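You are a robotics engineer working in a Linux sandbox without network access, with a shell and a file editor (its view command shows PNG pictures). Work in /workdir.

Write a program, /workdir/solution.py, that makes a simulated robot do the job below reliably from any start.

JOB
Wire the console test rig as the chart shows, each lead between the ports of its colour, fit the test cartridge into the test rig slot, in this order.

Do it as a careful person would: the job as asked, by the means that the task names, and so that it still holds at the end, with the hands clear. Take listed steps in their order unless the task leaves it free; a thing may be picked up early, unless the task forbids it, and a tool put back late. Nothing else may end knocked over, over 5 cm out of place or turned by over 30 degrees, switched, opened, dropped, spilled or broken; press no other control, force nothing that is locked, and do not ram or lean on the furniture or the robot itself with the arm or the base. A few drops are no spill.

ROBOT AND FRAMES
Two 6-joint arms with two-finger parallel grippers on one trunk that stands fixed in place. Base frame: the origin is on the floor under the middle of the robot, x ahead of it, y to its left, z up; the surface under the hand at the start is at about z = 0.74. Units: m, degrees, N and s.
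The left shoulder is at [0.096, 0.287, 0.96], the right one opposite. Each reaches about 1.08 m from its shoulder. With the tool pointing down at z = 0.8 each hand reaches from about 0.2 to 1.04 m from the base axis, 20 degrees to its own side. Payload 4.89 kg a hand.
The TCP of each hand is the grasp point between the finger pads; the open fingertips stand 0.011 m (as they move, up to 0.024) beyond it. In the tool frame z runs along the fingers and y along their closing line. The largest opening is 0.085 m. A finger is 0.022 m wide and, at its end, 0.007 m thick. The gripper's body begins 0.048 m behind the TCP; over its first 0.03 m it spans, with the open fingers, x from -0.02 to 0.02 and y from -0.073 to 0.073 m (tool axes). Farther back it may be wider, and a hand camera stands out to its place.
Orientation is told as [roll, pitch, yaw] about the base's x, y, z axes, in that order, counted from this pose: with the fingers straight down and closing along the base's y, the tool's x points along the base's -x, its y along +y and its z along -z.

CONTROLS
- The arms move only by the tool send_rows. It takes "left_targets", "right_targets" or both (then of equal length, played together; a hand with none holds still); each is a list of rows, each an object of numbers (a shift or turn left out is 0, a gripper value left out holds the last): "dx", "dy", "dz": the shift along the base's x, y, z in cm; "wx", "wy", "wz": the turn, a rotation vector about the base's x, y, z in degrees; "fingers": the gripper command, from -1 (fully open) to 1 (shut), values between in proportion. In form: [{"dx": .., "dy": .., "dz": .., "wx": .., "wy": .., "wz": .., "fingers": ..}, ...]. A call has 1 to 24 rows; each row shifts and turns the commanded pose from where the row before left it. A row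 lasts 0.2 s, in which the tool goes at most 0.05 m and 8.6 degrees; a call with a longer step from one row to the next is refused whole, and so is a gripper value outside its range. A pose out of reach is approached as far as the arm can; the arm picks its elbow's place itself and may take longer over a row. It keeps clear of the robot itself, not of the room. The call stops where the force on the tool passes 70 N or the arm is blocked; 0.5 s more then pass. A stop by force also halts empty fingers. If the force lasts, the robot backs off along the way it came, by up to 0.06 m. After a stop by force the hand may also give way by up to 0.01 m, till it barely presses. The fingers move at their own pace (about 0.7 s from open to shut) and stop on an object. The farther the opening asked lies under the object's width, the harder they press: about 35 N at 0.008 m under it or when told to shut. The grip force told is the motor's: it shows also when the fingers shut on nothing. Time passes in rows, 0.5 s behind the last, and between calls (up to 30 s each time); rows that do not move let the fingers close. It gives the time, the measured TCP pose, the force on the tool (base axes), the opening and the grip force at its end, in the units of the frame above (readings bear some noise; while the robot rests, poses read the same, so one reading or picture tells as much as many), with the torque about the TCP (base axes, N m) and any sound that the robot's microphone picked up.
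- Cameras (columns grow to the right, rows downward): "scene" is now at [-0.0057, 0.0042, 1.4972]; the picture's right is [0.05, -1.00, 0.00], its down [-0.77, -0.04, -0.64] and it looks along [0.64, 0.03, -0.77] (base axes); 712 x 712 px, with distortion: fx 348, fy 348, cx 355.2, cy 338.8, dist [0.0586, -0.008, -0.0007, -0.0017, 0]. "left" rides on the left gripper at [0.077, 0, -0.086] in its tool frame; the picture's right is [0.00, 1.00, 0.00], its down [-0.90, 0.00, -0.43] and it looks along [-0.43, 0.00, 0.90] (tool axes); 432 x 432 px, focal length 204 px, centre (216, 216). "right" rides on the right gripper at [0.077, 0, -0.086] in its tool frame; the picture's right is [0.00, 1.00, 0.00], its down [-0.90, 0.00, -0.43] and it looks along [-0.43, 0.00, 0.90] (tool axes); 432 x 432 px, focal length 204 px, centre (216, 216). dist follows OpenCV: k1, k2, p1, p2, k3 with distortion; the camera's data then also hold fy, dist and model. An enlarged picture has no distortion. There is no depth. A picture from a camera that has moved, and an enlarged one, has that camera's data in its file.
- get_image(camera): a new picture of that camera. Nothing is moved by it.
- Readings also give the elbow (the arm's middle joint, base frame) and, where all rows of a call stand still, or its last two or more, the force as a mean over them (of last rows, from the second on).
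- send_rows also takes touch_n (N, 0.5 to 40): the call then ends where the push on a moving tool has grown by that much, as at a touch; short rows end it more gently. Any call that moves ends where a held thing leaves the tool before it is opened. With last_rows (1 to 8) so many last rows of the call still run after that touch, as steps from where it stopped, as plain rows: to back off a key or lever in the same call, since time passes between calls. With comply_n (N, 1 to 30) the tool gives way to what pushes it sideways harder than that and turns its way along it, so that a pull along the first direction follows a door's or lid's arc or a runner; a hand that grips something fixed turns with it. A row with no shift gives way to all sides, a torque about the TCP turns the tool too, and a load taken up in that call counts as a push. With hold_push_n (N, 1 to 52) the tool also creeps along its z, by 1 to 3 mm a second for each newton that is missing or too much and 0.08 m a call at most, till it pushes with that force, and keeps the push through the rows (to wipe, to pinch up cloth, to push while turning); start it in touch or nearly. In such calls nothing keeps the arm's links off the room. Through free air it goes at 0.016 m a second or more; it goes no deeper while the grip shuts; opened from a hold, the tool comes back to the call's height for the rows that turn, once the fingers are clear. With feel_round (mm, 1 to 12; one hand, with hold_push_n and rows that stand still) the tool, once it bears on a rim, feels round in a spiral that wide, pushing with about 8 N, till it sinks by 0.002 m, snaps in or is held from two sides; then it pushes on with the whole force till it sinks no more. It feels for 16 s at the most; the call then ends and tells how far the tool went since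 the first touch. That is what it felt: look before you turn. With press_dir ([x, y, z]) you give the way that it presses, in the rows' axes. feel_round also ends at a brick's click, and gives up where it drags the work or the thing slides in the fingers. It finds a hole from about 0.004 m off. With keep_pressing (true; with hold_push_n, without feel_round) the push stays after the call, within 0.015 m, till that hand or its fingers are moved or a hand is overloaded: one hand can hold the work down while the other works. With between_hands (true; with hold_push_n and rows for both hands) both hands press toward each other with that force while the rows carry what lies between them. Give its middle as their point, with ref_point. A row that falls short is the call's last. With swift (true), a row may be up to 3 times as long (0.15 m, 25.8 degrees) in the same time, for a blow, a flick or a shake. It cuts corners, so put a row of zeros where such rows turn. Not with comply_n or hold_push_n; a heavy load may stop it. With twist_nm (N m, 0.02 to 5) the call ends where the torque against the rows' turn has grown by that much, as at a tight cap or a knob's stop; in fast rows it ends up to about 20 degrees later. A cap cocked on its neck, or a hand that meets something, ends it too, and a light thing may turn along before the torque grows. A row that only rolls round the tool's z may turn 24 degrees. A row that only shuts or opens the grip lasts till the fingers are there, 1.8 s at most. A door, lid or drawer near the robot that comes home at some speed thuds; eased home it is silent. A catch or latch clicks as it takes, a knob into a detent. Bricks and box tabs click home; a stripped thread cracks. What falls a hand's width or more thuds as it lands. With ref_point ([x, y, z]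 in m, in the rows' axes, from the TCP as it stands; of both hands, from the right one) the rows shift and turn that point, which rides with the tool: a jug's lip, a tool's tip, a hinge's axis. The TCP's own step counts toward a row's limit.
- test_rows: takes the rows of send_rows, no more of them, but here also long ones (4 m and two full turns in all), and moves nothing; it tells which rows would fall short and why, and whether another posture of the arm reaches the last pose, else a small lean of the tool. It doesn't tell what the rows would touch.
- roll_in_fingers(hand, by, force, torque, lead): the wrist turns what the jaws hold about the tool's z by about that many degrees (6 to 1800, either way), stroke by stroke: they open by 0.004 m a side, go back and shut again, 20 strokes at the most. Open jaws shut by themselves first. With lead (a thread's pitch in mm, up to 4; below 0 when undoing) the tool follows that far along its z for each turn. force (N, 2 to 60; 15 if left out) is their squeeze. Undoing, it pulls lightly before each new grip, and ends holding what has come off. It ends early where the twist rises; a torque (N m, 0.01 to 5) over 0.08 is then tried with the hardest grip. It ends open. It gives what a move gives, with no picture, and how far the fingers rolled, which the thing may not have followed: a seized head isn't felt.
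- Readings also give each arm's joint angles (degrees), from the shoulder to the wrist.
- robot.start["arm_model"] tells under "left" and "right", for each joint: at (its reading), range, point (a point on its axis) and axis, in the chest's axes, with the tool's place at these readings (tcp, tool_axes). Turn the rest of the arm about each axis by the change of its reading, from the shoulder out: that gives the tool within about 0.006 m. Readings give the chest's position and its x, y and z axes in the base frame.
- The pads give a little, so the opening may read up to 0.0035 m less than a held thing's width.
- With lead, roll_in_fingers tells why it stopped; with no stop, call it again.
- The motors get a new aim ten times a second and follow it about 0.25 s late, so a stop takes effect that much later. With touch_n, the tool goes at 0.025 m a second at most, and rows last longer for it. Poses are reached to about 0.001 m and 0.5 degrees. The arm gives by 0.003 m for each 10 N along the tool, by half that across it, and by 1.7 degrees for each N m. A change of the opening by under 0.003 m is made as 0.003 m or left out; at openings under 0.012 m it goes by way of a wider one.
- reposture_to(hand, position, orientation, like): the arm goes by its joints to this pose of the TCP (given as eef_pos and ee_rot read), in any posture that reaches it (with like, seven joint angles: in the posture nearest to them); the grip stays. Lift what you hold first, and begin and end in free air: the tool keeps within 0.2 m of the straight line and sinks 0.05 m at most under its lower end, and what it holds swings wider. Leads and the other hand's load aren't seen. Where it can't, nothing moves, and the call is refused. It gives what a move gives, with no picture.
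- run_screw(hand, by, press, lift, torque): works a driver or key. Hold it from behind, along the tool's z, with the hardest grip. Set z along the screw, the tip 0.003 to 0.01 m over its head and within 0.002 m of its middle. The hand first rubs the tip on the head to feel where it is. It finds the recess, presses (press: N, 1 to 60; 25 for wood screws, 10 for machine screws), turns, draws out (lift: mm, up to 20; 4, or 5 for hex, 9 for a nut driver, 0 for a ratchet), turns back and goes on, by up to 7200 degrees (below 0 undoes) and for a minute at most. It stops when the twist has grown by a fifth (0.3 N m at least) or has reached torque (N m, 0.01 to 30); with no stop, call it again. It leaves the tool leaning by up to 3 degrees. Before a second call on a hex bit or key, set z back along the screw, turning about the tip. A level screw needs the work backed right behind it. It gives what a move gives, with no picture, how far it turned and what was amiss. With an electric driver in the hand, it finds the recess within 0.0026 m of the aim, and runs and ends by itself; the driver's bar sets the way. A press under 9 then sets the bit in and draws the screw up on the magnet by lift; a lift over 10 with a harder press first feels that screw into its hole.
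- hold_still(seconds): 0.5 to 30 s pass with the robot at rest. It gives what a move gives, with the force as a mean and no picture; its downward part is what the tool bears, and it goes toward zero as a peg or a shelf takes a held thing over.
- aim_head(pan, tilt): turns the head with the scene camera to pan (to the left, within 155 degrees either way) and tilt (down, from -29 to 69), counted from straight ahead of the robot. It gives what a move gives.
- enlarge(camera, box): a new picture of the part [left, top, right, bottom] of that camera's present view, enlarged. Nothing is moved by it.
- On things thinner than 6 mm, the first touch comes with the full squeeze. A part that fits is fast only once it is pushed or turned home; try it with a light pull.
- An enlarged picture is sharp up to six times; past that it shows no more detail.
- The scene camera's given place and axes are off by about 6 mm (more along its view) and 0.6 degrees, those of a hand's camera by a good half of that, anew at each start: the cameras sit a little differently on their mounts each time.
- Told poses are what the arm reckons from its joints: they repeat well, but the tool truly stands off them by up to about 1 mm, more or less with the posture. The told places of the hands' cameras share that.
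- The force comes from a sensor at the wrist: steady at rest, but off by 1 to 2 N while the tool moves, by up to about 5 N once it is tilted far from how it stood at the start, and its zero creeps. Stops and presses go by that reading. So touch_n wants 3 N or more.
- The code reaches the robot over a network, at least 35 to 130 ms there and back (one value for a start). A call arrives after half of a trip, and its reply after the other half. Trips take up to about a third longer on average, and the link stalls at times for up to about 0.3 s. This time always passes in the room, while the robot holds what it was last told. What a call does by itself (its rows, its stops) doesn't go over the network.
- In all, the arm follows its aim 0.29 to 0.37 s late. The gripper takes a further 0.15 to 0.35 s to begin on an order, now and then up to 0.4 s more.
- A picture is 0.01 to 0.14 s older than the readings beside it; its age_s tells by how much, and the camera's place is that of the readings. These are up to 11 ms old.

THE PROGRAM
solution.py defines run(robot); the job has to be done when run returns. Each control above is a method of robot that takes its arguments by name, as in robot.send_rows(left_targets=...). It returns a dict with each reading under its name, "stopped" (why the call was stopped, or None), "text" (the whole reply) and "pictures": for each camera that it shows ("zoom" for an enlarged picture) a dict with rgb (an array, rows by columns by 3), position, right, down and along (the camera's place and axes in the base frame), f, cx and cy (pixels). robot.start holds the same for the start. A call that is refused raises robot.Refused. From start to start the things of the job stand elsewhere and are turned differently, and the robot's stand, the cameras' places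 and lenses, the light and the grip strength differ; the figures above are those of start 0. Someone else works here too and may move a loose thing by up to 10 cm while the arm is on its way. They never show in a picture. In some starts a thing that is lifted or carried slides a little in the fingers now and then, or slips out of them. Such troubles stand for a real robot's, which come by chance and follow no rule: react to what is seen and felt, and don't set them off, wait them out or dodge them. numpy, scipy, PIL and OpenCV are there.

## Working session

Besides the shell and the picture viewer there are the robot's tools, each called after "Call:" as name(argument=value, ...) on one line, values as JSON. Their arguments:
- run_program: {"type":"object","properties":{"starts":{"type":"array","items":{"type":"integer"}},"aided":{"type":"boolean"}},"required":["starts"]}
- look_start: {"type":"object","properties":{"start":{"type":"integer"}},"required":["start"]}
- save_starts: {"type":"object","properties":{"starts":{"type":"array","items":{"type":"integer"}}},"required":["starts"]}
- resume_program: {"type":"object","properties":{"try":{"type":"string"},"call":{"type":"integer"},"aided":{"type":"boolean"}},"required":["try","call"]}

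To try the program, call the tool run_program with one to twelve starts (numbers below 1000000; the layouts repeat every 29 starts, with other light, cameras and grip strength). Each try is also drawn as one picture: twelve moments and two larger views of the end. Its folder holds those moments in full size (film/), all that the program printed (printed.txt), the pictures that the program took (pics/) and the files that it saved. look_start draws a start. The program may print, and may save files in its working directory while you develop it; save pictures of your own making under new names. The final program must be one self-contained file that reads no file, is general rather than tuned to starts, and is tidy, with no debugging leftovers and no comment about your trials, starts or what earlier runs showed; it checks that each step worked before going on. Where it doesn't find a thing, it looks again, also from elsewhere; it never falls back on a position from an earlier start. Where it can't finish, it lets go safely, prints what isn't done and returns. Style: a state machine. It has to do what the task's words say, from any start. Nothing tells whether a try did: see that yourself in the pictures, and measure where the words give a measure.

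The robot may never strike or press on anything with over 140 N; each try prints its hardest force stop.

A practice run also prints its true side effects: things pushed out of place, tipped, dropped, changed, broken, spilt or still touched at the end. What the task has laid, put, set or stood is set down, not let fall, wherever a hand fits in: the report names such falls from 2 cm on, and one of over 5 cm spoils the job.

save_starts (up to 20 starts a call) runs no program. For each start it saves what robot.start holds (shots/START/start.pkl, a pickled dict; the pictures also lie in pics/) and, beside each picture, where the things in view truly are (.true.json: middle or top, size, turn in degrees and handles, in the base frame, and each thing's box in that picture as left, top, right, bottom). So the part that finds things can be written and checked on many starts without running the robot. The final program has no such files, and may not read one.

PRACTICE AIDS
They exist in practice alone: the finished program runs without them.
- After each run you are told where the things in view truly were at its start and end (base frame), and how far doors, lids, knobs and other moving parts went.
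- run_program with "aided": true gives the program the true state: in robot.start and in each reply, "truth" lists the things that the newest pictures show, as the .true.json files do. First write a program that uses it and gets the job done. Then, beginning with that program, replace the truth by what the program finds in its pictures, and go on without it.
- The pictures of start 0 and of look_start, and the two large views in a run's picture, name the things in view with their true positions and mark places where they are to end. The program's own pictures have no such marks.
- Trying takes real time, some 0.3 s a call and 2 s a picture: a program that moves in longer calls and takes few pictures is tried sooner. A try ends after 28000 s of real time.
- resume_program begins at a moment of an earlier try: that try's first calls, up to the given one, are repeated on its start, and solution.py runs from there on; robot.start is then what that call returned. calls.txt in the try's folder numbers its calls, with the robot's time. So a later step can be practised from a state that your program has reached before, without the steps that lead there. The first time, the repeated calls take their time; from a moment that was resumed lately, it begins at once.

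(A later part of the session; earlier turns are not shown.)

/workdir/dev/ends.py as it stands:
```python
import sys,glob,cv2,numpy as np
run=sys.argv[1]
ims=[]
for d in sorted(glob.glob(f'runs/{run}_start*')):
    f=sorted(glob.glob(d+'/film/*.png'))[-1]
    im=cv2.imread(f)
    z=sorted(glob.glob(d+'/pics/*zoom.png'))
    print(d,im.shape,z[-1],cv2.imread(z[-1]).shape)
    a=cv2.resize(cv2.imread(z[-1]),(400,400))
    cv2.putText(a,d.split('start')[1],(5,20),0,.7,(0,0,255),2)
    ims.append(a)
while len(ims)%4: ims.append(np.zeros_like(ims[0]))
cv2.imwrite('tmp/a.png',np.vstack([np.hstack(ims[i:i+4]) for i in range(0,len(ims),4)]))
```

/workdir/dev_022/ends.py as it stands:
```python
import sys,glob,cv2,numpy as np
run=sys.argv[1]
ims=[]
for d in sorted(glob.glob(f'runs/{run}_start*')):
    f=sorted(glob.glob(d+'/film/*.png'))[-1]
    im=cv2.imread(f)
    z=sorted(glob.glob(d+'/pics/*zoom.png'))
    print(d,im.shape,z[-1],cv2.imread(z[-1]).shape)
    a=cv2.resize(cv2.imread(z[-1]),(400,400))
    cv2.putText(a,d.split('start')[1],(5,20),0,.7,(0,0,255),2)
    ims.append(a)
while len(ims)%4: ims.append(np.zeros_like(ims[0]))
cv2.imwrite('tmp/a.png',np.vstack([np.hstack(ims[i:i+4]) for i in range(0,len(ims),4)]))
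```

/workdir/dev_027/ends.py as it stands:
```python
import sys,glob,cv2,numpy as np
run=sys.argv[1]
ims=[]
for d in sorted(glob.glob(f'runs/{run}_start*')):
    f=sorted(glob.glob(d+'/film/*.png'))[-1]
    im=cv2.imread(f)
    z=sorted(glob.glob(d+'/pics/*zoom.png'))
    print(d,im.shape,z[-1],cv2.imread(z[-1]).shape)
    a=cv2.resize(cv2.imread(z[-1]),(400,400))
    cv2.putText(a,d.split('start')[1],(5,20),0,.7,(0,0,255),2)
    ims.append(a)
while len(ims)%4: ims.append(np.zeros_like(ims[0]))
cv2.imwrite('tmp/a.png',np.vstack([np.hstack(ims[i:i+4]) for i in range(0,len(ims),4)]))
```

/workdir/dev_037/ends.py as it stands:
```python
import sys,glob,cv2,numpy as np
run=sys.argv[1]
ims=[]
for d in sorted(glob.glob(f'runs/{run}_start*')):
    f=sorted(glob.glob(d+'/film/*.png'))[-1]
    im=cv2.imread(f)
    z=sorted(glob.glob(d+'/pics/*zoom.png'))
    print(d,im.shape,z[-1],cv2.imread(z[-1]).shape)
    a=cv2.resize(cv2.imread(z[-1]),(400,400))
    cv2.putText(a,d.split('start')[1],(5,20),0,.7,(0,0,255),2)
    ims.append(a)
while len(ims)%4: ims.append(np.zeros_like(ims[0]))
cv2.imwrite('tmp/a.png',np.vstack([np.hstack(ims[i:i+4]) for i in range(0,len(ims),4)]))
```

Call:
run_program(starts=[708,709,710,711,712,713,714,715,716,717,718,719])

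```text
start 708: the program ran to its end; ended at 529 s after 301 calls; force stops 0; side effects: none; picture: runs/038_start708/film.png
truly, at the start (base frame, m): patch lead middle [0.396, 0.481, 0.741]; power plug middle [0.47, 0.542, 0.746], turned -63.0 degrees; power plug middle [0.489, 0.505, 0.746], turned -63.0 degrees; patch lead middle [0.49, 0.599, 0.743]; phono plug middle [0.581, 0.626, 0.746], turned -86.0 degrees; phono plug middle [0.583, 0.584, 0.746], turned -86.0 degrees; patch lead middle [0.803, 0.447, 0.743]; phono plug middle [0.884, 0.498, 0.746], turned -71.0 degrees; phono plug middle [0.898, 0.458, 0.746], turned -71.0 degrees; patch lead middle [0.442, -0.425, 0.743]; phono plug middle [0.537, -0.413, 0.746], turned -95.0 degrees; phono plug middle [0.533, -0.454, 0.746], turned -95.0 degrees; patch lead middle [0.595, -0.471, 0.743]; monitor plug middle [0.691, -0.441, 0.746], turned -96.0 degrees; monitor plug middle [0.687, -0.483, 0.746], turned -96.0 degrees; test cartridge middle [0.651, 0.437, 0.785], turned 1.0 degrees
truly, at the end (base frame, m): patch lead middle [0.521, 0.294, 0.763]; power plug middle [0.609, 0.342, 0.784], turned -89.0 degrees; power plug middle [0.61, 0.25, 0.784], turned -89.0 degrees; patch lead middle [0.535, 0.012, 0.763]; phono plug middle [0.612, 0.099, 0.784], turned -88.0 degrees; phono plug middle [0.615, -0.073, 0.784], turned -90.0 degrees; patch lead middle [0.532, 0.097, 0.771]; phono plug middle [0.611, 0.189, 0.784], turned -88.0 degrees; phono plug middle [0.613, 0.017, 0.784], turned -90.0 degrees; patch lead middle [0.535, 0.066, 0.773]; phono plug middle [0.614, -0.028, 0.783], turned -91.0 degrees; phono plug middle [0.612, 0.145, 0.783], turned 95.0 degrees; patch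 lead middle [0.529, -0.175, 0.773]; monitor plug middle [0.619, -0.24, 0.784], turned -90.0 degrees; monitor plug middle [0.618, -0.127, 0.784], turned 91.0 degrees; test cartridge middle [0.68, 0.176, 0.847], turned -89.0 degrees
Done: the rig is wired and the cartridge is fitted.

start 709: the program ran to its end; ended at 503 s after 282 calls; force stops 0; side effects: none; picture: runs/038_start709/film.png
truly, at the start (base frame, m): patch lead middle [0.533, 0.497, 0.743]; power plug middle [0.629, 0.501, 0.746], turned -100.0 degrees; power plug middle [0.622, 0.46, 0.746], turned -100.0 degrees; patch lead middle [0.538, 0.556, 0.743]; phono plug middle [0.631, 0.577, 0.746], turned -90.0 degrees; phono plug middle [0.631, 0.535, 0.746], turned -90.0 degrees; patch lead middle [0.799, 0.466, 0.743]; phono plug middle [0.88, 0.514, 0.746], turned -69.0 degrees; phono plug middle [0.895, 0.475, 0.746], turned -69.0 degrees; patch lead middle [0.566, -0.545, 0.743]; phono plug middle [0.655, -0.509, 0.746], turned -81.0 degrees; phono plug middle [0.661, -0.551, 0.746], turned -81.0 degrees; patch lead middle [0.642, -0.539, 0.744]; monitor plug middle [0.739, -0.514, 0.746], turned -99.0 degrees; monitor plug middle [0.733, -0.556, 0.746], turned -99.0 degrees; test cartridge middle [0.688, 0.391, 0.785], turned 2.0 degrees
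truly, at the end (base frame, m): patch lead middle [0.561, 0.246, 0.762]; power plug middle [0.648, 0.295, 0.783], turned -88.0 degrees; power plug middle [0.651, 0.203, 0.783], turned -88.0 degrees; patch lead middle [0.582, -0.036, 0.762]; phono plug middle [0.657, 0.053, 0.784], turned -87.0 degrees; phono plug middle [0.663, -0.119, 0.784], turned -90.0 degrees; patch lead middle [0.577, 0.054, 0.765]; phono plug middle [0.653, 0.143, 0.784], turned -87.0 degrees; phono plug middle [0.66, -0.03, 0.784], turned -89.0 degrees; patch lead middle [0.619, 0.011, 0.787]; phono plug middle [0.662, -0.075, 0.784], turned -88.0 degrees; phono plug middle [0.655, 0.098, 0.783], turned -91.0 degrees; patch lead middle [0.58, -0.225, 0.784]; monitor plug middle [0.672, -0.287, 0.784], turned -88.0 degrees; monitor plug middle [0.668, -0.174, 0.784], turned 93.0 degrees; test cartridge middle [0.723, 0.131, 0.847], turned -88.0 degrees
Done: the rig is wired and the cartridge is fitted.

start 710: the program ran to its end; ended at 486 s after 284 calls; force stops 0; side effects: none; picture: runs/038_start710/film.png
truly, at the start (base frame, m): patch lead middle [0.52, 0.381, 0.743]; power plug middle [0.598, 0.436, 0.746], turned -68.0 degrees; power plug middle [0.614, 0.397, 0.746], turned -68.0 degrees; patch lead middle [0.494, 0.511, 0.743]; phono plug middle [0.587, 0.526, 0.746], turned -94.0 degrees; phono plug middle [0.585, 0.484, 0.746], turned -94.0 degrees; patch lead middle [0.756, 0.505, 0.743]; phono plug middle [0.85, 0.492, 0.746], turned -111.0 degrees; phono plug middle [0.835, 0.452, 0.746], turned -111.0 degrees; patch lead middle [0.543, -0.585, 0.743]; phono plug middle [0.628, -0.542, 0.746], turned -76.0 degrees; phono plug middle [0.638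, -0.583, 0.746], turned -76.0 degrees; patch lead middle [0.64, -0.541, 0.743]; monitor plug middle [0.727, -0.586, 0.746], turned -105.0 degrees; test cartridge middle [0.619, 0.318, 0.785], turned 2.0 degrees; test rig slot middle [0.651, 0.057, 0.823], turned -88.0 degrees
truly, at the end (base frame, m): patch lead middle [0.529, 0.195, 0.767]; power plug middle [0.581, 0.13, 0.783], turned -89.0 degrees; power plug middle [0.578, 0.222, 0.784], turned -88.0 degrees; patch lead middle [0.521, -0.108, 0.774]; phono plug middle [0.589, -0.193, 0.784], turned -90.0 degrees; phono plug middle [0.585, -0.021, 0.784], turned -86.0 degrees; patch lead middle [0.505, -0.019, 0.767]; phono plug middle [0.582, 0.069, 0.784], turned -88.0 degrees; phono plug middle [0.587, -0.103, 0.784], turned -89.0 degrees; patch lead middle [0.506, -0.064, 0.762]; phono plug middle [0.583, 0.024, 0.783], turned -87.0 degrees; phono plug middle [0.588, -0.148, 0.784], turned -90.0 degrees; patch lead middle [0.504, -0.311, 0.779]; monitor plug middle [0.597, -0.36, 0.784], turned 91.0 degrees; monitor plug middle [0.593, -0.247, 0.784], turned -88.0 degrees; test cartridge middle [0.651, 0.057, 0.847], turned -89.0 degrees
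Done: the rig is wired and the cartridge is fitted.

start 711: the program ran to its end; ended at 519 s after 282 calls; force stops 0; side effects: none; picture: runs/038_start711/film.png
truly, at the start (base frame, m): patch lead middle [0.611, 0.549, 0.743]; power plug middle [0.707, 0.541, 0.746], turned -108.0 degrees; power plug middle [0.694, 0.501, 0.746], turned -108.0 degrees; patch lead middle [0.614, 0.61, 0.743]; phono plug middle [0.708, 0.625, 0.746], turned -93.0 degrees; phono plug middle [0.706, 0.583, 0.746], turned -93.0 degrees; patch lead middle [0.841, 0.49, 0.743]; phono plug middle [0.929, 0.485, 0.746], turned -93.0 degrees; phono plug middle [0.927, 0.444, 0.746], turned -93.0 degrees; patch lead middle [0.715, -0.48, 0.743]; phono plug middle [0.807, -0.456, 0.746], turned -88.0 degrees; phono plug middle [0.808, -0.498, 0.746], turned -88.0 degrees; patch lead middle [0.509, -0.54, 0.742]; monitor plug middle [0.602, -0.507, 0.746], turned -83.0 degrees; monitor plug middle [0.607, -0.549, 0.746], turned -83.0 degrees; test cartridge middle [0.76, 0.431, 0.785], turned 1.0 degrees
truly, at the end (base frame, m): patch lead middle [0.631, 0.288, 0.762]; power plug middle [0.719, 0.335, 0.783], turned -89.0 degrees; power plug middle [0.72, 0.244, 0.784], turned -89.0 degrees; patch lead middle [0.645, 0.007, 0.763]; phono plug middle [0.722, 0.093, 0.784], turned -88.0 degrees; phono plug middle [0.725, -0.079, 0.784], turned -91.0 degrees; patch lead middle [0.641, 0.094, 0.775]; phono plug middle [0.721, 0.183, 0.784], turned -88.0 degrees; phono plug middle [0.724, 0.01, 0.784], turned -89.0 degrees; patch lead middle [0.648, 0.062, 0.768]; phono plug middle [0.724, -0.034, 0.784], turned -91.0 degrees; phono plug middle [0.722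, 0.138, 0.784], turned 91.0 degrees; patch lead middle [0.667, -0.172, 0.769]; monitor plug middle [0.73, -0.246, 0.784], turned -89.0 degrees; monitor plug middle [0.728, -0.133, 0.784], turned -90.0 degrees; test cartridge middle [0.79, 0.17, 0.847], turned -89.0 degrees
Done: the rig is wired and the cartridge is fitted.

start 712: the program ran to its end; ended at 651 s after 369 calls; force stops 0; side effects: none; picture: runs/038_start712/film.png
truly, at the start (base frame, m): patch lead middle [0.63, 0.471, 0.743]; power plug middle [0.721, 0.5, 0.746], turned -85.0 degrees; power plug middle [0.725, 0.458, 0.746], turned -85.0 degrees; patch lead middle [0.606, 0.551, 0.743]; phono plug middle [0.698, 0.572, 0.746], turned -90.0 degrees; phono plug middle [0.698, 0.53, 0.746], turned -90.0 degrees; patch lead middle [0.912, 0.33, 0.743]; phono plug middle [0.986, 0.39, 0.746], turned -64.0 degrees; phono plug middle [1.004, 0.352, 0.746], turned -64.0 degrees; patch lead middle [0.612, -0.544, 0.743]; phono plug middle [0.707, -0.534, 0.746], turned -96.0 degrees; phono plug middle [0.702, -0.576, 0.746], turned -96.0 degrees; patch lead middle [0.689, -0.592, 0.744]; monitor plug middle [0.778, -0.562, 0.746], turned -76.0 degrees; monitor plug middle [0.788, -0.603, 0.746], turned -76.0 degrees; test cartridge middle [0.746, 0.391, 0.785], turned -1.0 degrees
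truly, at the end (base frame, m): patch lead middle [0.612, 0.258, 0.772]; power plug middle [0.7, 0.205, 0.783], turned -91.0 degrees; power plug middle [0.702, 0.297, 0.784], turned 90.0 degrees; patch lead middle [0.62, -0.033, 0.762]; phono plug middle [0.699, 0.054, 0.784], turned -89.0 degrees; phono plug middle [0.697, -0.118, 0.784], turned -92.0 degrees; patch lead middle [0.651, 0.06, 0.766]; phono plug middle [0.698, -0.028, 0.784], turned -91.0 degrees; phono plug middle [0.7, 0.145, 0.784], turned -91.0 degrees; patch lead middle [0.629, 0.026, 0.773]; phono plug middle [0.699, 0.099, 0.783], turned -88.0 degrees; phono plug middle [0.697, -0.073, 0.783], turned -96.0 degrees; patch lead middle [0.608, -0.225, 0.784]; monitor plug middle [0.698, -0.285, 0.784], turned -91.0 degrees; monitor plug middle [0.699, -0.172, 0.784], turned 90.0 degrees; test cartridge middle [0.768, 0.129, 0.847], turned -90.0 degrees
Done: the rig is wired and the cartridge is fitted.

start 713: the program ran to its end; ended at 557 s after 311 calls; force stops 0; side effects: none; picture: runs/038_start713/film.png
truly, at the start (base frame, m): patch lead middle [0.435, 0.333, 0.743]; power plug middle [0.511, 0.391, 0.746], turned -66.0 degrees; power plug middle [0.529, 0.353, 0.746], turned -66.0 degrees; patch lead middle [0.44, 0.454, 0.743]; phono plug middle [0.533, 0.475, 0.746], turned -90.0 degrees; phono plug middle [0.533, 0.433, 0.746], turned -90.0 degrees; patch lead middle [0.737, 0.31, 0.743]; phono plug middle [0.81, 0.286, 0.746], turned -94.0 degrees; phono plug middle [0.807, 0.244, 0.746], turned -94.0 degrees; patch lead middle [0.403, -0.632, 0.743]; phono plug middle [0.489, -0.591, 0.746], turned -77.0 degrees; phono plug middle [0.499,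 -0.632, 0.746], turned -77.0 degrees; patch lead middle [0.587, -0.712, 0.743]; monitor plug middle [0.653, -0.639, 0.746], turned -54.0 degrees; monitor plug middle [0.677, -0.674, 0.746], turned -54.0 degrees; test cartridge middle [0.624, 0.283, 0.785], turned 0.0 degrees
truly, at the end (base frame, m): patch lead middle [0.493, 0.142, 0.762]; power plug middle [0.581, 0.188, 0.784], turned -90.0 degrees; power plug middle [0.581, 0.096, 0.783], turned -90.0 degrees; patch lead middle [0.503, -0.14, 0.762]; phono plug middle [0.581, -0.055, 0.784], turned -89.0 degrees; phono plug middle [0.581, -0.227, 0.784], turned -91.0 degrees; patch lead middle [0.504, -0.043, 0.765]; phono plug middle [0.581, 0.036, 0.784], turned -89.0 degrees; phono plug middle [0.581, -0.137, 0.784], turned -91.0 degrees; patch lead middle [0.545, -0.101, 0.787]; phono plug middle [0.581, -0.182, 0.784], turned -90.0 degrees; phono plug middle [0.581, -0.009, 0.784], turned -91.0 degrees; patch lead middle [0.493, -0.332, 0.78]; monitor plug middle [0.584, -0.394, 0.784], turned -90.0 degrees; monitor plug middle [0.584, -0.281, 0.784], turned 91.0 degrees; test cartridge middle [0.65, 0.021, 0.847], turned -90.0 degrees
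Done: the rig is wired and the cartridge is fitted.

start 714: the program ran to its end; ended at 513 s after 292 calls; force stops 0; side effects: none; picture: runs/038_start714/film.png
truly, at the start (base frame, m): patch lead middle [0.607, 0.415, 0.743]; power plug middle [0.694, 0.456, 0.746], turned -77.0 degrees; power plug middle [0.703, 0.415, 0.746], turned -77.0 degrees; patch lead middle [0.674, 0.509, 0.743]; phono plug middle [0.768, 0.527, 0.746], turned -92.0 degrees; phono plug middle [0.766, 0.485, 0.746], turned -92.0 degrees; patch lead middle [0.877, 0.442, 0.743]; phono plug middle [0.967, 0.472, 0.746], turned -84.0 degrees; phono plug middle [0.971, 0.43, 0.746], turned -84.0 degrees; patch lead middle [0.729, -0.588, 0.743]; phono plug middle [0.802, -0.526, 0.746], turned -62.0 degrees; phono plug middle [0.821, -0.563, 0.746], turned -62.0 degrees; patch lead middle [0.779, -0.638, 0.743]; monitor plug middle [0.873, -0.613, 0.746], turned -87.0 degrees; monitor plug middle [0.875, -0.655, 0.746], turned -87.0 degrees; test cartridge middle [0.81, 0.346, 0.785], turned 1.0 degrees
truly, at the end (base frame, m): patch lead middle [0.68, 0.202, 0.762]; power plug middle [0.768, 0.25, 0.784], turned -89.0 degrees; power plug middle [0.769, 0.158, 0.783], turned -89.0 degrees; patch lead middle [0.694, -0.08, 0.764]; phono plug middle [0.771, 0.007, 0.784], turned -88.0 degrees; phono plug middle [0.774, -0.165, 0.784], turned -90.0 degrees; patch lead middle [0.691, 0.005, 0.771]; phono plug middle [0.77, 0.097, 0.784], turned -88.0 degrees; phono plug middle [0.773, -0.075, 0.784], turned -89.0 degrees; patch lead middle [0.695, -0.027, 0.774]; phono plug middle [0.773, -0.12, 0.784], turned -90.0 degrees; phono plug middle [0.771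, 0.053, 0.784], turned 91.0 degrees; patch lead middle [0.702, -0.264, 0.776]; monitor plug middle [0.779, -0.332, 0.784], turned -90.0 degrees; monitor plug middle [0.777, -0.219, 0.784], turned -90.0 degrees; test cartridge middle [0.839, 0.084, 0.847], turned -89.0 degrees
Done: the rig is wired and the cartridge is fitted.

start 715: the program ran to its end; ended at 496 s after 282 calls; force stops 0; side effects: none; picture: runs/038_start715/film.png
truly, at the start (base frame, m): patch lead middle [0.609, 0.481, 0.743]; power plug middle [0.701, 0.507, 0.746], turned -87.0 degrees; power plug middle [0.703, 0.465, 0.746], turned -87.0 degrees; patch lead middle [0.507, 0.566, 0.742]; phono plug middle [0.602, 0.572, 0.746], turned -99.0 degrees; phono plug middle [0.596, 0.531, 0.746], turned -98.0 degrees; patch lead middle [0.879, 0.478, 0.743]; phono plug middle [0.97, 0.505, 0.746], turned -86.0 degrees; phono plug middle [0.973, 0.463, 0.746], turned -86.0 degrees; patch lead middle [0.617, -0.54, 0.743]; phono plug middle [0.696, -0.486, 0.746], turned -69.0 degrees; phono plug middle [0.712, -0.525, 0.746], turned -69.0 degrees; patch lead middle [0.716, -0.582, 0.743]; monitor plug middle [0.812, -0.564, 0.746], turned -92.0 degrees; monitor plug middle [0.811, -0.606, 0.746], turned -92.0 degrees; test cartridge middle [0.752, 0.379, 0.785], turned -4.0 degrees
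truly, at the end (base frame, m): patch lead middle [0.61, 0.249, 0.762]; power plug middle [0.701, 0.288, 0.783], turned -95.0 degrees; power plug middle [0.694, 0.196, 0.783], turned -94.0 degrees; patch lead middle [0.598, -0.033, 0.762]; phono plug middle [0.683, 0.046, 0.783], turned -93.0 degrees; phono plug middle [0.669, -0.125, 0.784], turned -96.0 degrees; patch lead middle [0.604, 0.056, 0.765]; phono plug middle [0.689, 0.136, 0.783], turned -93.0 degrees; phono plug middle [0.676, -0.036, 0.784], turned -95.0 degrees; patch lead middle [0.642, 0.009, 0.776]; phono plug middle [0.673, -0.081, 0.783], turned -94.0 degrees; phono plug middle [0.686, 0.092, 0.784], turned -96.0 degrees; patch lead middle [0.574, -0.224, 0.781]; monitor plug middle [0.659, -0.292, 0.784], turned -95.0 degrees; monitor plug middle [0.668, -0.18, 0.784], turned 87.0 degrees; test cartridge middle [0.757, 0.116, 0.847], turned -95.0 degrees
Done: the rig is wired and the cartridge is fitted.

start 716: the program ran to its end; ended at 489 s after 282 calls; force stops 0; side effects: none; picture: runs/038_start716/film.png
truly, at the start (base frame, m): patch lead middle [0.602, 0.442, 0.743]; power plug middle [0.694, 0.436, 0.746], turned -105.0 degrees; power plug middle [0.688, 0.393, 0.746], turned -109.0 degrees; patch lead middle [0.58, 0.535, 0.743]; phono plug middle [0.68, 0.526, 0.746], turned -100.0 degrees; phono plug middle [0.658, 0.494, 0.746], turned -105.0 degrees; patch lead middle [0.825, 0.423, 0.743]; phono plug middle [0.899, 0.483, 0.746], turned -63.0 degrees; phono plug middle [0.918, 0.446, 0.746], turned -63.0 degrees; patch lead middle [0.69, -0.557, 0.743]; phono plug middle [0.784, -0.538, 0.746], turned -91.0 degrees; phono plug middle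 [0.783, -0.58, 0.746], turned -91.0 degrees; patch lead middle [0.54, -0.631, 0.743]; monitor plug middle [0.636, -0.61, 0.746], turned -90.0 degrees; monitor plug middle [0.636, -0.652, 0.746], turned -90.0 degrees; test cartridge middle [0.767, 0.309, 0.785], turned 0.0 degrees
truly, at the end (base frame, m): patch lead middle [0.634, 0.168, 0.762]; power plug middle [0.723, 0.214, 0.783], turned -91.0 degrees; power plug middle [0.722, 0.122, 0.783], turned -91.0 degrees; patch lead middle [0.643, -0.114, 0.762]; phono plug middle [0.721, -0.028, 0.784], turned -90.0 degrees; phono plug middle [0.72, -0.201, 0.784], turned -91.0 degrees; patch lead middle [0.641, -0.024, 0.766]; phono plug middle [0.721, 0.062, 0.784], turned -89.0 degrees; phono plug middle [0.72, -0.111, 0.784], turned -91.0 degrees; patch lead middle [0.641, -0.069, 0.763]; phono plug middle [0.721, 0.016, 0.783], turned -89.0 degrees; phono plug middle [0.72, -0.156, 0.784], turned -92.0 degrees; patch lead middle [0.66, -0.292, 0.769]; monitor plug middle [0.721, -0.368, 0.784], turned -91.0 degrees; monitor plug middle [0.722, -0.255, 0.784], turned -91.0 degrees; test cartridge middle [0.79, 0.046, 0.847], turned -90.0 degrees
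Done: the rig is wired and the cartridge is fitted.

start 717: the program ran to its end; ended at 493 s after 292 calls; force stops 0; side effects: none; picture: runs/038_start717/film.png
truly, at the start (base frame, m): patch lead middle [0.443, 0.415, 0.743]; power plug middle [0.533, 0.448, 0.746], turned -83.0 degrees; power plug middle [0.538, 0.406, 0.746], turned -83.0 degrees; patch lead middle [0.332, 0.491, 0.74]; phono plug middle [0.424, 0.515, 0.746], turned -88.0 degrees; phono plug middle [0.426, 0.473, 0.746], turned -88.0 degrees; patch lead middle [0.588, 0.451, 0.743]; phono plug middle [0.667, 0.485, 0.746], turned -80.0 degrees; phono plug middle [0.674, 0.443, 0.746], turned -80.0 degrees; patch lead middle [0.42, -0.533, 0.743]; phono plug middle [0.515, -0.528, 0.746], turned -100.0 degrees; phono plug middle [0.508, -0.569, 0.746], turned -100.0 degrees; patch lead middle [0.535, -0.521, 0.743]; monitor plug middle [0.633, -0.52, 0.746], turned -101.0 degrees; monitor plug middle [0.624, -0.561, 0.746], turned -101.0 degrees; test cartridge middle [0.583, 0.334, 0.785], turned 1.0 degrees
truly, at the end (base frame, m): patch lead middle [0.493, 0.211, 0.767]; power plug middle [0.545, 0.145, 0.783], turned -88.0 degrees; power plug middle [0.543, 0.237, 0.784], turned -88.0 degrees; patch lead middle [0.484, -0.092, 0.773]; phono plug middle [0.553, -0.177, 0.784], turned -91.0 degrees; phono plug middle [0.548, -0.005, 0.784], turned -87.0 degrees; patch lead middle [0.472, -0.003, 0.767]; phono plug middle [0.546, 0.085, 0.784], turned -88.0 degrees; phono plug middle [0.55, -0.087, 0.784], turned -90.0 degrees; patch lead middle [0.47, -0.048, 0.762]; phono plug middle [0.547, 0.04, 0.783], turned -87.0 degrees; phono plug middle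 [0.552, -0.132, 0.784], turned -90.0 degrees; patch lead middle [0.467, -0.295, 0.78]; monitor plug middle [0.559, -0.344, 0.784], turned 90.0 degrees; monitor plug middle [0.556, -0.231, 0.784], turned -88.0 degrees; test cartridge middle [0.615, 0.072, 0.847], turned -89.0 degrees
Done: the rig is wired and the cartridge is fitted.

start 718: the program ran to its end; ended at 489 s after 282 calls; force stops 0; side effects: none; picture: runs/038_start718/film.png
truly, at the start (base frame, m): patch lead middle [0.43, 0.463, 0.739]; power plug middle [0.522, 0.487, 0.746], turned -88.0 degrees; power plug middle [0.524, 0.446, 0.746], turned -88.0 degrees; patch lead middle [0.556, 0.551, 0.743]; phono plug middle [0.648, 0.572, 0.746], turned -90.0 degrees; phono plug middle [0.648, 0.53, 0.746], turned -90.0 degrees; patch lead middle [0.877, 0.43, 0.743]; phono plug middle [0.967, 0.46, 0.746], turned -84.0 degrees; phono plug middle [0.971, 0.419, 0.746], turned -84.0 degrees; patch lead middle [0.541, -0.513, 0.743]; phono plug middle [0.635, -0.496, 0.746], turned -92.0 degrees; phono plug middle [0.633, -0.538, 0.746], turned -92.0 degrees; patch lead middle [0.557, -0.593, 0.743]; monitor plug middle [0.652, -0.569, 0.746], turned -88.0 degrees; monitor plug middle [0.653, -0.611, 0.746], turned -88.0 degrees; test cartridge middle [0.678, 0.401, 0.785], turned 1.0 degrees
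truly, at the end (base frame, m): patch lead middle [0.548, 0.26, 0.762]; power plug middle [0.636, 0.306, 0.784], turned -90.0 degrees; power plug middle [0.637, 0.214, 0.783], turned -89.0 degrees; patch lead middle [0.561, -0.023, 0.763]; phono plug middle [0.638, 0.064, 0.784], turned -88.0 degrees; phono plug middle [0.64, -0.109, 0.784], turned -90.0 degrees; patch lead middle [0.558, 0.062, 0.77]; phono plug middle [0.637, 0.154, 0.784], turned -89.0 degrees; phono plug middle [0.639, -0.019, 0.784], turned -90.0 degrees; patch lead middle [0.562, 0.03, 0.772]; phono plug middle [0.639, -0.063, 0.784], turned -91.0 degrees; phono plug middle [0.638, 0.109, 0.784], turned 91.0 degrees; patch lead middle [0.553, -0.215, 0.78]; monitor plug middle [0.644, -0.276, 0.784], turned -90.0 degrees; monitor plug middle [0.643, -0.163, 0.784], turned 91.0 degrees; test cartridge middle [0.706, 0.14, 0.847], turned -90.0 degrees
Done: the rig is wired and the cartridge is fitted.

start 719: the program ran to its end; ended at 481 s after 284 calls; force stops 0; side effects: none; picture: runs/038_start719/film.png
truly, at the start (base frame, m): patch lead middle [0.629, 0.539, 0.743]; power plug middle [0.724, 0.552, 0.746], turned -95.0 degrees; power plug middle [0.72, 0.51, 0.746], turned -95.0 degrees; patch lead middle [0.644, 0.597, 0.743]; phono plug middle [0.735, 0.625, 0.746], turned -86.0 degrees; phono plug middle [0.738, 0.583, 0.746], turned -86.0 degrees; patch lead middle [0.987, 0.521, 0.743]; phono plug middle [1.079, 0.497, 0.746], turned -117.0 degrees; phono plug middle [1.059, 0.459, 0.746], turned -117.0 degrees; patch lead middle [0.582, -0.49, 0.743]; phono plug middle [0.657, -0.431, 0.746], turned -64.0 degrees; phono plug middle [0.675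, -0.468, 0.746], turned -64.0 degrees; patch lead middle [0.664, -0.543, 0.743]; monitor plug middle [0.759, -0.519, 0.746], turned -88.0 degrees; monitor plug middle [0.76, -0.561, 0.746], turned -88.0 degrees; test cartridge middle [0.783, 0.414, 0.785], turned 3.0 degrees
truly, at the end (base frame, m): patch lead middle [0.658, 0.267, 0.762]; power plug middle [0.744, 0.317, 0.784], turned -87.0 degrees; power plug middle [0.748, 0.225, 0.783], turned -87.0 degrees; patch lead middle [0.682, -0.015, 0.762]; phono plug middle [0.755, 0.075, 0.784], turned -86.0 degrees; phono plug middle [0.764, -0.097, 0.784], turned -88.0 degrees; patch lead middle [0.676, 0.075, 0.766]; phono plug middle [0.751, 0.165, 0.784], turned -87.0 degrees; phono plug middle [0.759, -0.007, 0.784], turned -88.0 degrees; patch lead middle [0.719, 0.032, 0.777]; phono plug middle [0.761, -0.053, 0.784], turned -87.0 degrees; phono plug middle [0.753, 0.12, 0.784], turned -89.0 degrees; patch lead middle [0.68, -0.207, 0.78]; monitor plug middle [0.774, -0.264, 0.784], turned -87.0 degrees; monitor plug middle [0.769, -0.151, 0.784], turned 94.0 degrees; test cartridge middle [0.821, 0.153, 0.847], turned -88.0 degrees
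Done: the rig is wired and the cartridge is fitted.
```

```bash
cd /workdir; cat dev/seq.py | head -30; python3 dev/seq.py 038 | cut -c1-700; python3 dev/ends.py 038 >/dev/null
```

```text
import sys,glob,json,os
names={230:'O',110:'c',80:'h',90:'p',140:'W',300:'r',240:'k',130:'s',260:'K',170:'v',200:'t'}
for r in sys.argv[1:]:
  for d in sorted(glob.glob(f'/workdir/runs/{r}_*')):
    fs=sorted(glob.glob(d+'/pics/*.json'),key=lambda f:int(os.path.basename(f).split('_')[0])); out='';skip=False
    for f in fs:
        if 'true' in f or f.split('/')[-1].startswith('000'): continue
        if 'scene' in f: skip=True; continue
        if skip: out+='S'; skip=False; continue
        size=204*432/json.load(open(f))['f']; n=names[min(names,key=lambda k:abs(k/size-1))]
        out+=' '+n if n=='O' else n
    out=out.replace('kkkk','').replace('OOOO','').replace(' Ochp','.')
    print(os.path.basename(d),out)
038_start708 SrrSSS..... Ohp.....WWWWWKvvts
038_start709 SrrSSS..........WWWWWKvvts
038_start710 SrrSSS O..........WWWWWKvvts
038_start711 SrrSSS..........WWWWWKvvts
038_start712 SrrSSS..... Ohp..p...WW Ohp.WWWWWKvvtWKvvvts
038_start713 SrrSSS.......hpp...WWWWWKvvtWKvvvts
038_start714 SrrSSS..hp........WWWWWKvvts
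038_start715 SrrSSS..........WWWWWKvvts
038_start716 SrrSSS..........WWWWWKvvts
038_start717 SrrSSS O....hp......WWWWWKvvts
038_start718 SrrSSS..........WWWWWKvvts
038_start719 SrrSSS...... O....WWWWWKvvts
```

View /workdir/runs/038_start712/film.png

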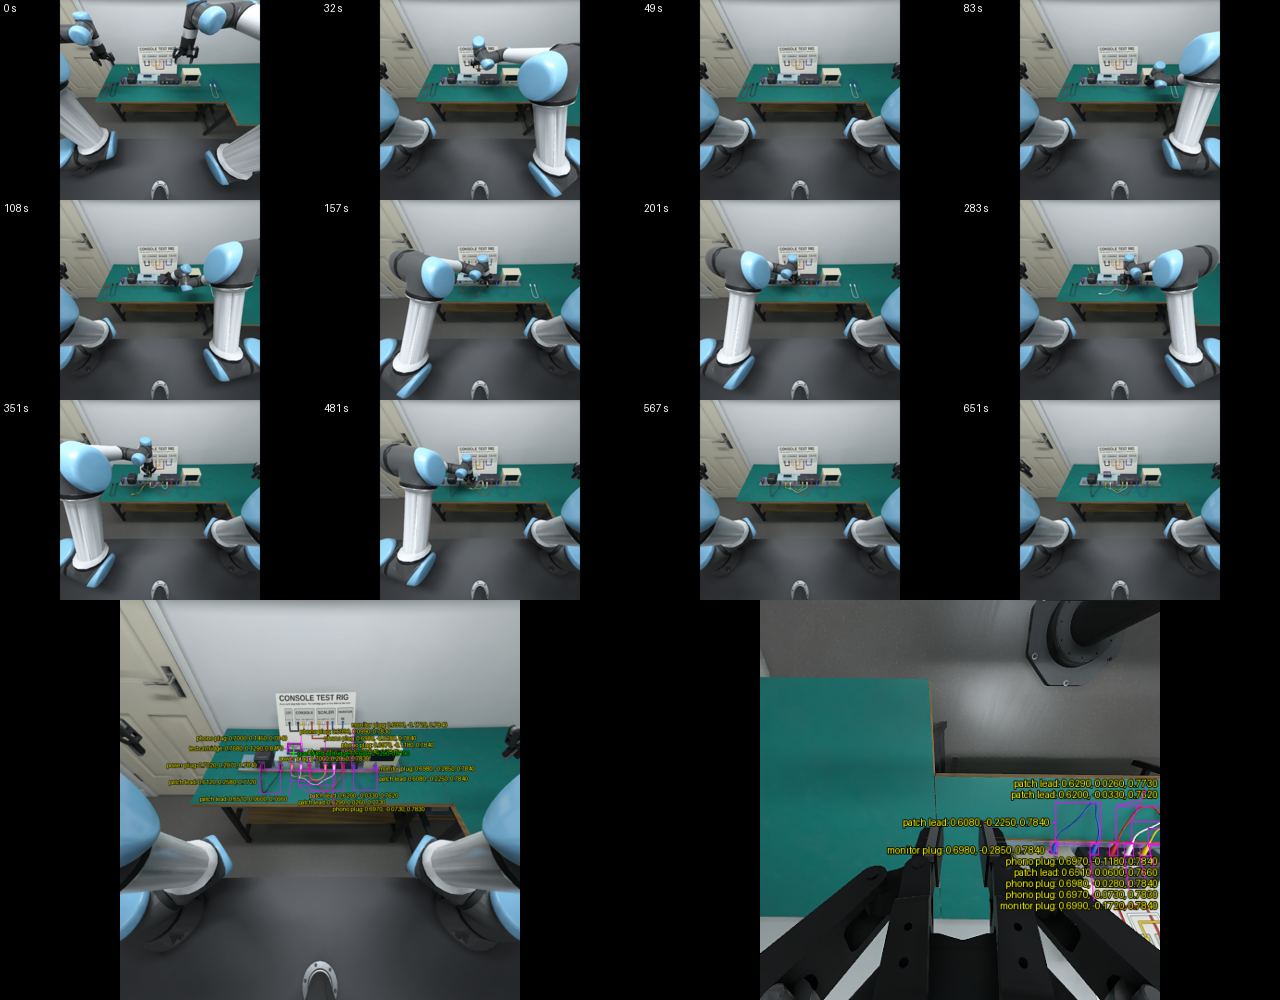

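```bash
cd /workdir && grep -nE "cartridge|heard|STOP|MOVE" runs/036_start677/log.txt | tail -22 | cut -c1-260; tail -62 runs/038_start713/calls.txt | cut -c1-200
```

```text
105:149 266.5 heard snap
123:169 298.8 heard snap
148:202 363.6 heard snap
149:202 363.6 STOP stopped in row 5 (left hand): it sank and bears again, or is held from two sides; the commanded pose is now the measured one
167:222 395.2 heard snap
185:244 438.6 heard snap
203:264 471.6 heard snap
212:275 483.6 == find_cartridge  left
214:279 488.8 == sight_cartridge  left
216:283 493.6 cartridge (array([0.029 , 0.3942, 0.7853]), [[0.0, 1.0, 0.03], [-1.0, 0.0, -0.01], [-0.01, -0.03, 1.0]], True) [(array([0.0282, 0.3952, 0.7851]), 0)]
217:283 493.6 == take_cartridge  left
221:288 503.0 == push_cartridge  left
222:289 505.4 heard thud
223:289 505.4 STOP stopped in row 9 (left hand): the held thing left the tool; the commanded pose is now the measured one
224:289 505.4 MOVE left False [-26.2 262.5  -0.1] 61.4 Pose(position=array([0.0555, 0.1315, 0.9149]), yaw=np.float64(-90.0), pitch=0)
225:291 508.8 == find_cartridge  left
227:295 515.1 == sight_cartridge  left
229:299 519.7 cartridge (array([0.0294, 0.3938, 0.7941]), [[0.19, 0.98, 0.03], [-0.98, 0.19, 0.0], [-0.0, -0.03, 1.0]], True) [(array([0.0291, 0.3949, 0.7941]), 0)]
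230:299 519.7 == take_cartridge  left
234:304 530.4 == push_cartridge  left
236:309 544.6 heard snap
238:312 550.0 == check_cartridge  left
250 447.5 s enlarge
251 450.6 s send_rows
252 450.7 s enlarge
253 453.1 s send_rows
254 454.1 s send_rows
255 455.3 s send_rows
256 459.0 s send_rows
257 460.8 s send_rows
258 462.2 s send_rows
259 463.8 s send_rows
260 465.6 s send_rows
261 465.7 s enlarge
262 467.3 s send_rows
263 467.5 s enlarge
264 469.1 s send_rows
265 469.2 s enlarge
266 473.8 s send_rows
267 477.1 s send_rows
268 477.2 s enlarge
269 479.9 s send_rows
270 483.7 s send_rows
271 483.8 s enlarge
272 486.0 s send_rows
273 486.1 s enlarge
274 487.2 s send_rows
275 487.3 s enlarge
276 490.7 s send_rows
277 490.8 s enlarge
278 494.7 s send_rows
279 494.9 s enlarge
280 495.9 s send_rows
281 498.7 s send_rows
282 500.3 s send_rows
283 504.6 s send_rows
284 506.1 s send_rows
285 507.9 s send_rows
286 511.1 s send_rows
287 511.2 s enlarge
288 513.2 s send_rows
289 513.3 s enlarge
290 514.3 s send_rows
291 514.5 s enlarge
292 517.9 s send_rows
293 518.0 s enlarge
294 521.3 s send_rows
295 521.5 s enlarge
296 525.0 s send_rows
297 525.1 s enlarge
298 526.1 s send_rows
299 528.9 s send_rows
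300 530.3 s send_rows
301 535.4 s send_rows
302 536.3 s send_rows
303 537.3 s send_rows
304 542.5 s send_rows
305 543.9 s send_rows
306 545.9 s send_rows
307 547.3 s send_rows
308 549.1 s send_rows
309 552.5 s send_rows
310 552.6 s enlarge
311 556.5 s send_rows
```

```bash
cd /workdir && cat dev/mont.py; ls runs/038_start712/pics | grep zoom.png | tail -32 | tr '\n' ' '; ls runs/038_start713/pics | grep zoom.png | tail -14 | tr '\n' ' '
```

```text
import sys,glob,cv2,numpy as np,os
def mont(files,out,cols=3,size=432):
    ims=[]
    for f in files:
        im=cv2.imread(f); im=cv2.resize(im,(size,size),interpolation=cv2.INTER_AREA)
        cv2.putText(im,os.path.basename(f)[:-4],(3,15),0,0.5,(0,255,255),1); ims.append(im)
    while len(ims)%cols: ims.append(ims[0]*0)
    cv2.imwrite(out,np.vstack([np.hstack(ims[i:i+cols]) for i in range(0,len(ims),cols)]))
if __name__=='__main__':
    run=sorted(glob.glob(f'runs/{sys.argv[1]}*'))[-1]
    cols=int(sys.argv[2]); size=int(sys.argv[3])
    fs=sorted(glob.glob(run+'/pics/*.png'),key=lambda f:int(os.path.basename(f).split('_')[0]))
    sel=[]
    for a in sys.argv[4:]:
        lo,hi=(map(int,a.split('-')) if '-' in a else (int(a),int(a)))
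        sel+=[f for f in fs if lo<=int(os.path.basename(f).split('_')[0])<=hi]
    mont(sel,'tmp/a.png',cols,size); print(run,len(sel))
269_zoom.png 279_zoom.png 281_zoom.png 291_zoom.png 293_zoom.png 301_zoom.png 303_zoom.png 312_zoom.png 314_zoom.png 321_zoom.png 331_zoom.png 333_zoom.png 342_zoom.png 344_zoom.png 352_zoom.png 354_zoom.png 363_zoom.png 365_zoom.png 367_zoom.png 371_zoom.png 374_zoom.png 376_zoom.png 378_zoom.png 380_zoom.png 382_zoom.png 391_zoom.png 393_zoom.png 395_zoom.png 397_zoom.png 399_zoom.png 401_zoom.png 415_zoom.png 306_zoom.png 309_zoom.png 312_zoom.png 315_zoom.png 317_zoom.png 319_zoom.png 321_zoom.png 329_zoom.png 332_zoom.png 334_zoom.png 336_zoom.png 338_zoom.png 340_zoom.png 354_zoom.png 
```

```bash
cd /workdir && python3 dev/mont.py 038_start712 5 300 312-415 && cp tmp/a.png tmp/b.png && python3 dev/mont.py 038_start713 5 300 315-354; tail -45 runs/038_start712/calls.txt | tr '\n' ';' | cut -c1-1500
```

```text
runs/038_start712 25
runs/038_start713 11
325 571.0 s send_rows;326 571.1 s enlarge;327 575.3 s send_rows;328 578.9 s send_rows;329 579.0 s enlarge;330 582.0 s send_rows;331 582.0 s enlarge;332 583.0 s send_rows;333 583.0 s enlarge;334 587.2 s send_rows;335 587.2 s enlarge;336 591.1 s send_rows;337 591.2 s enlarge;338 592.1 s send_rows;339 594.8 s send_rows;340 596.3 s send_rows;341 600.3 s send_rows;342 601.8 s send_rows;343 603.4 s send_rows;344 606.5 s send_rows;345 606.6 s enlarge;346 609.4 s send_rows;347 609.4 s enlarge;348 611.2 s send_rows;349 611.3 s enlarge;350 614.6 s send_rows;351 614.7 s enlarge;352 617.9 s send_rows;353 618.0 s enlarge;354 621.4 s send_rows;355 621.5 s enlarge;356 622.4 s send_rows;357 625.0 s send_rows;358 626.5 s send_rows;359 631.4 s send_rows;360 632.3 s send_rows;361 633.2 s send_rows;362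 638.3 s send_rows;363 639.6 s send_rows;364 641.5 s send_rows;365 642.8 s send_rows;366 644.5 s send_rows;367 647.8 s send_rows;368 647.8 s enlarge;369 651.4 s send_rows;
```

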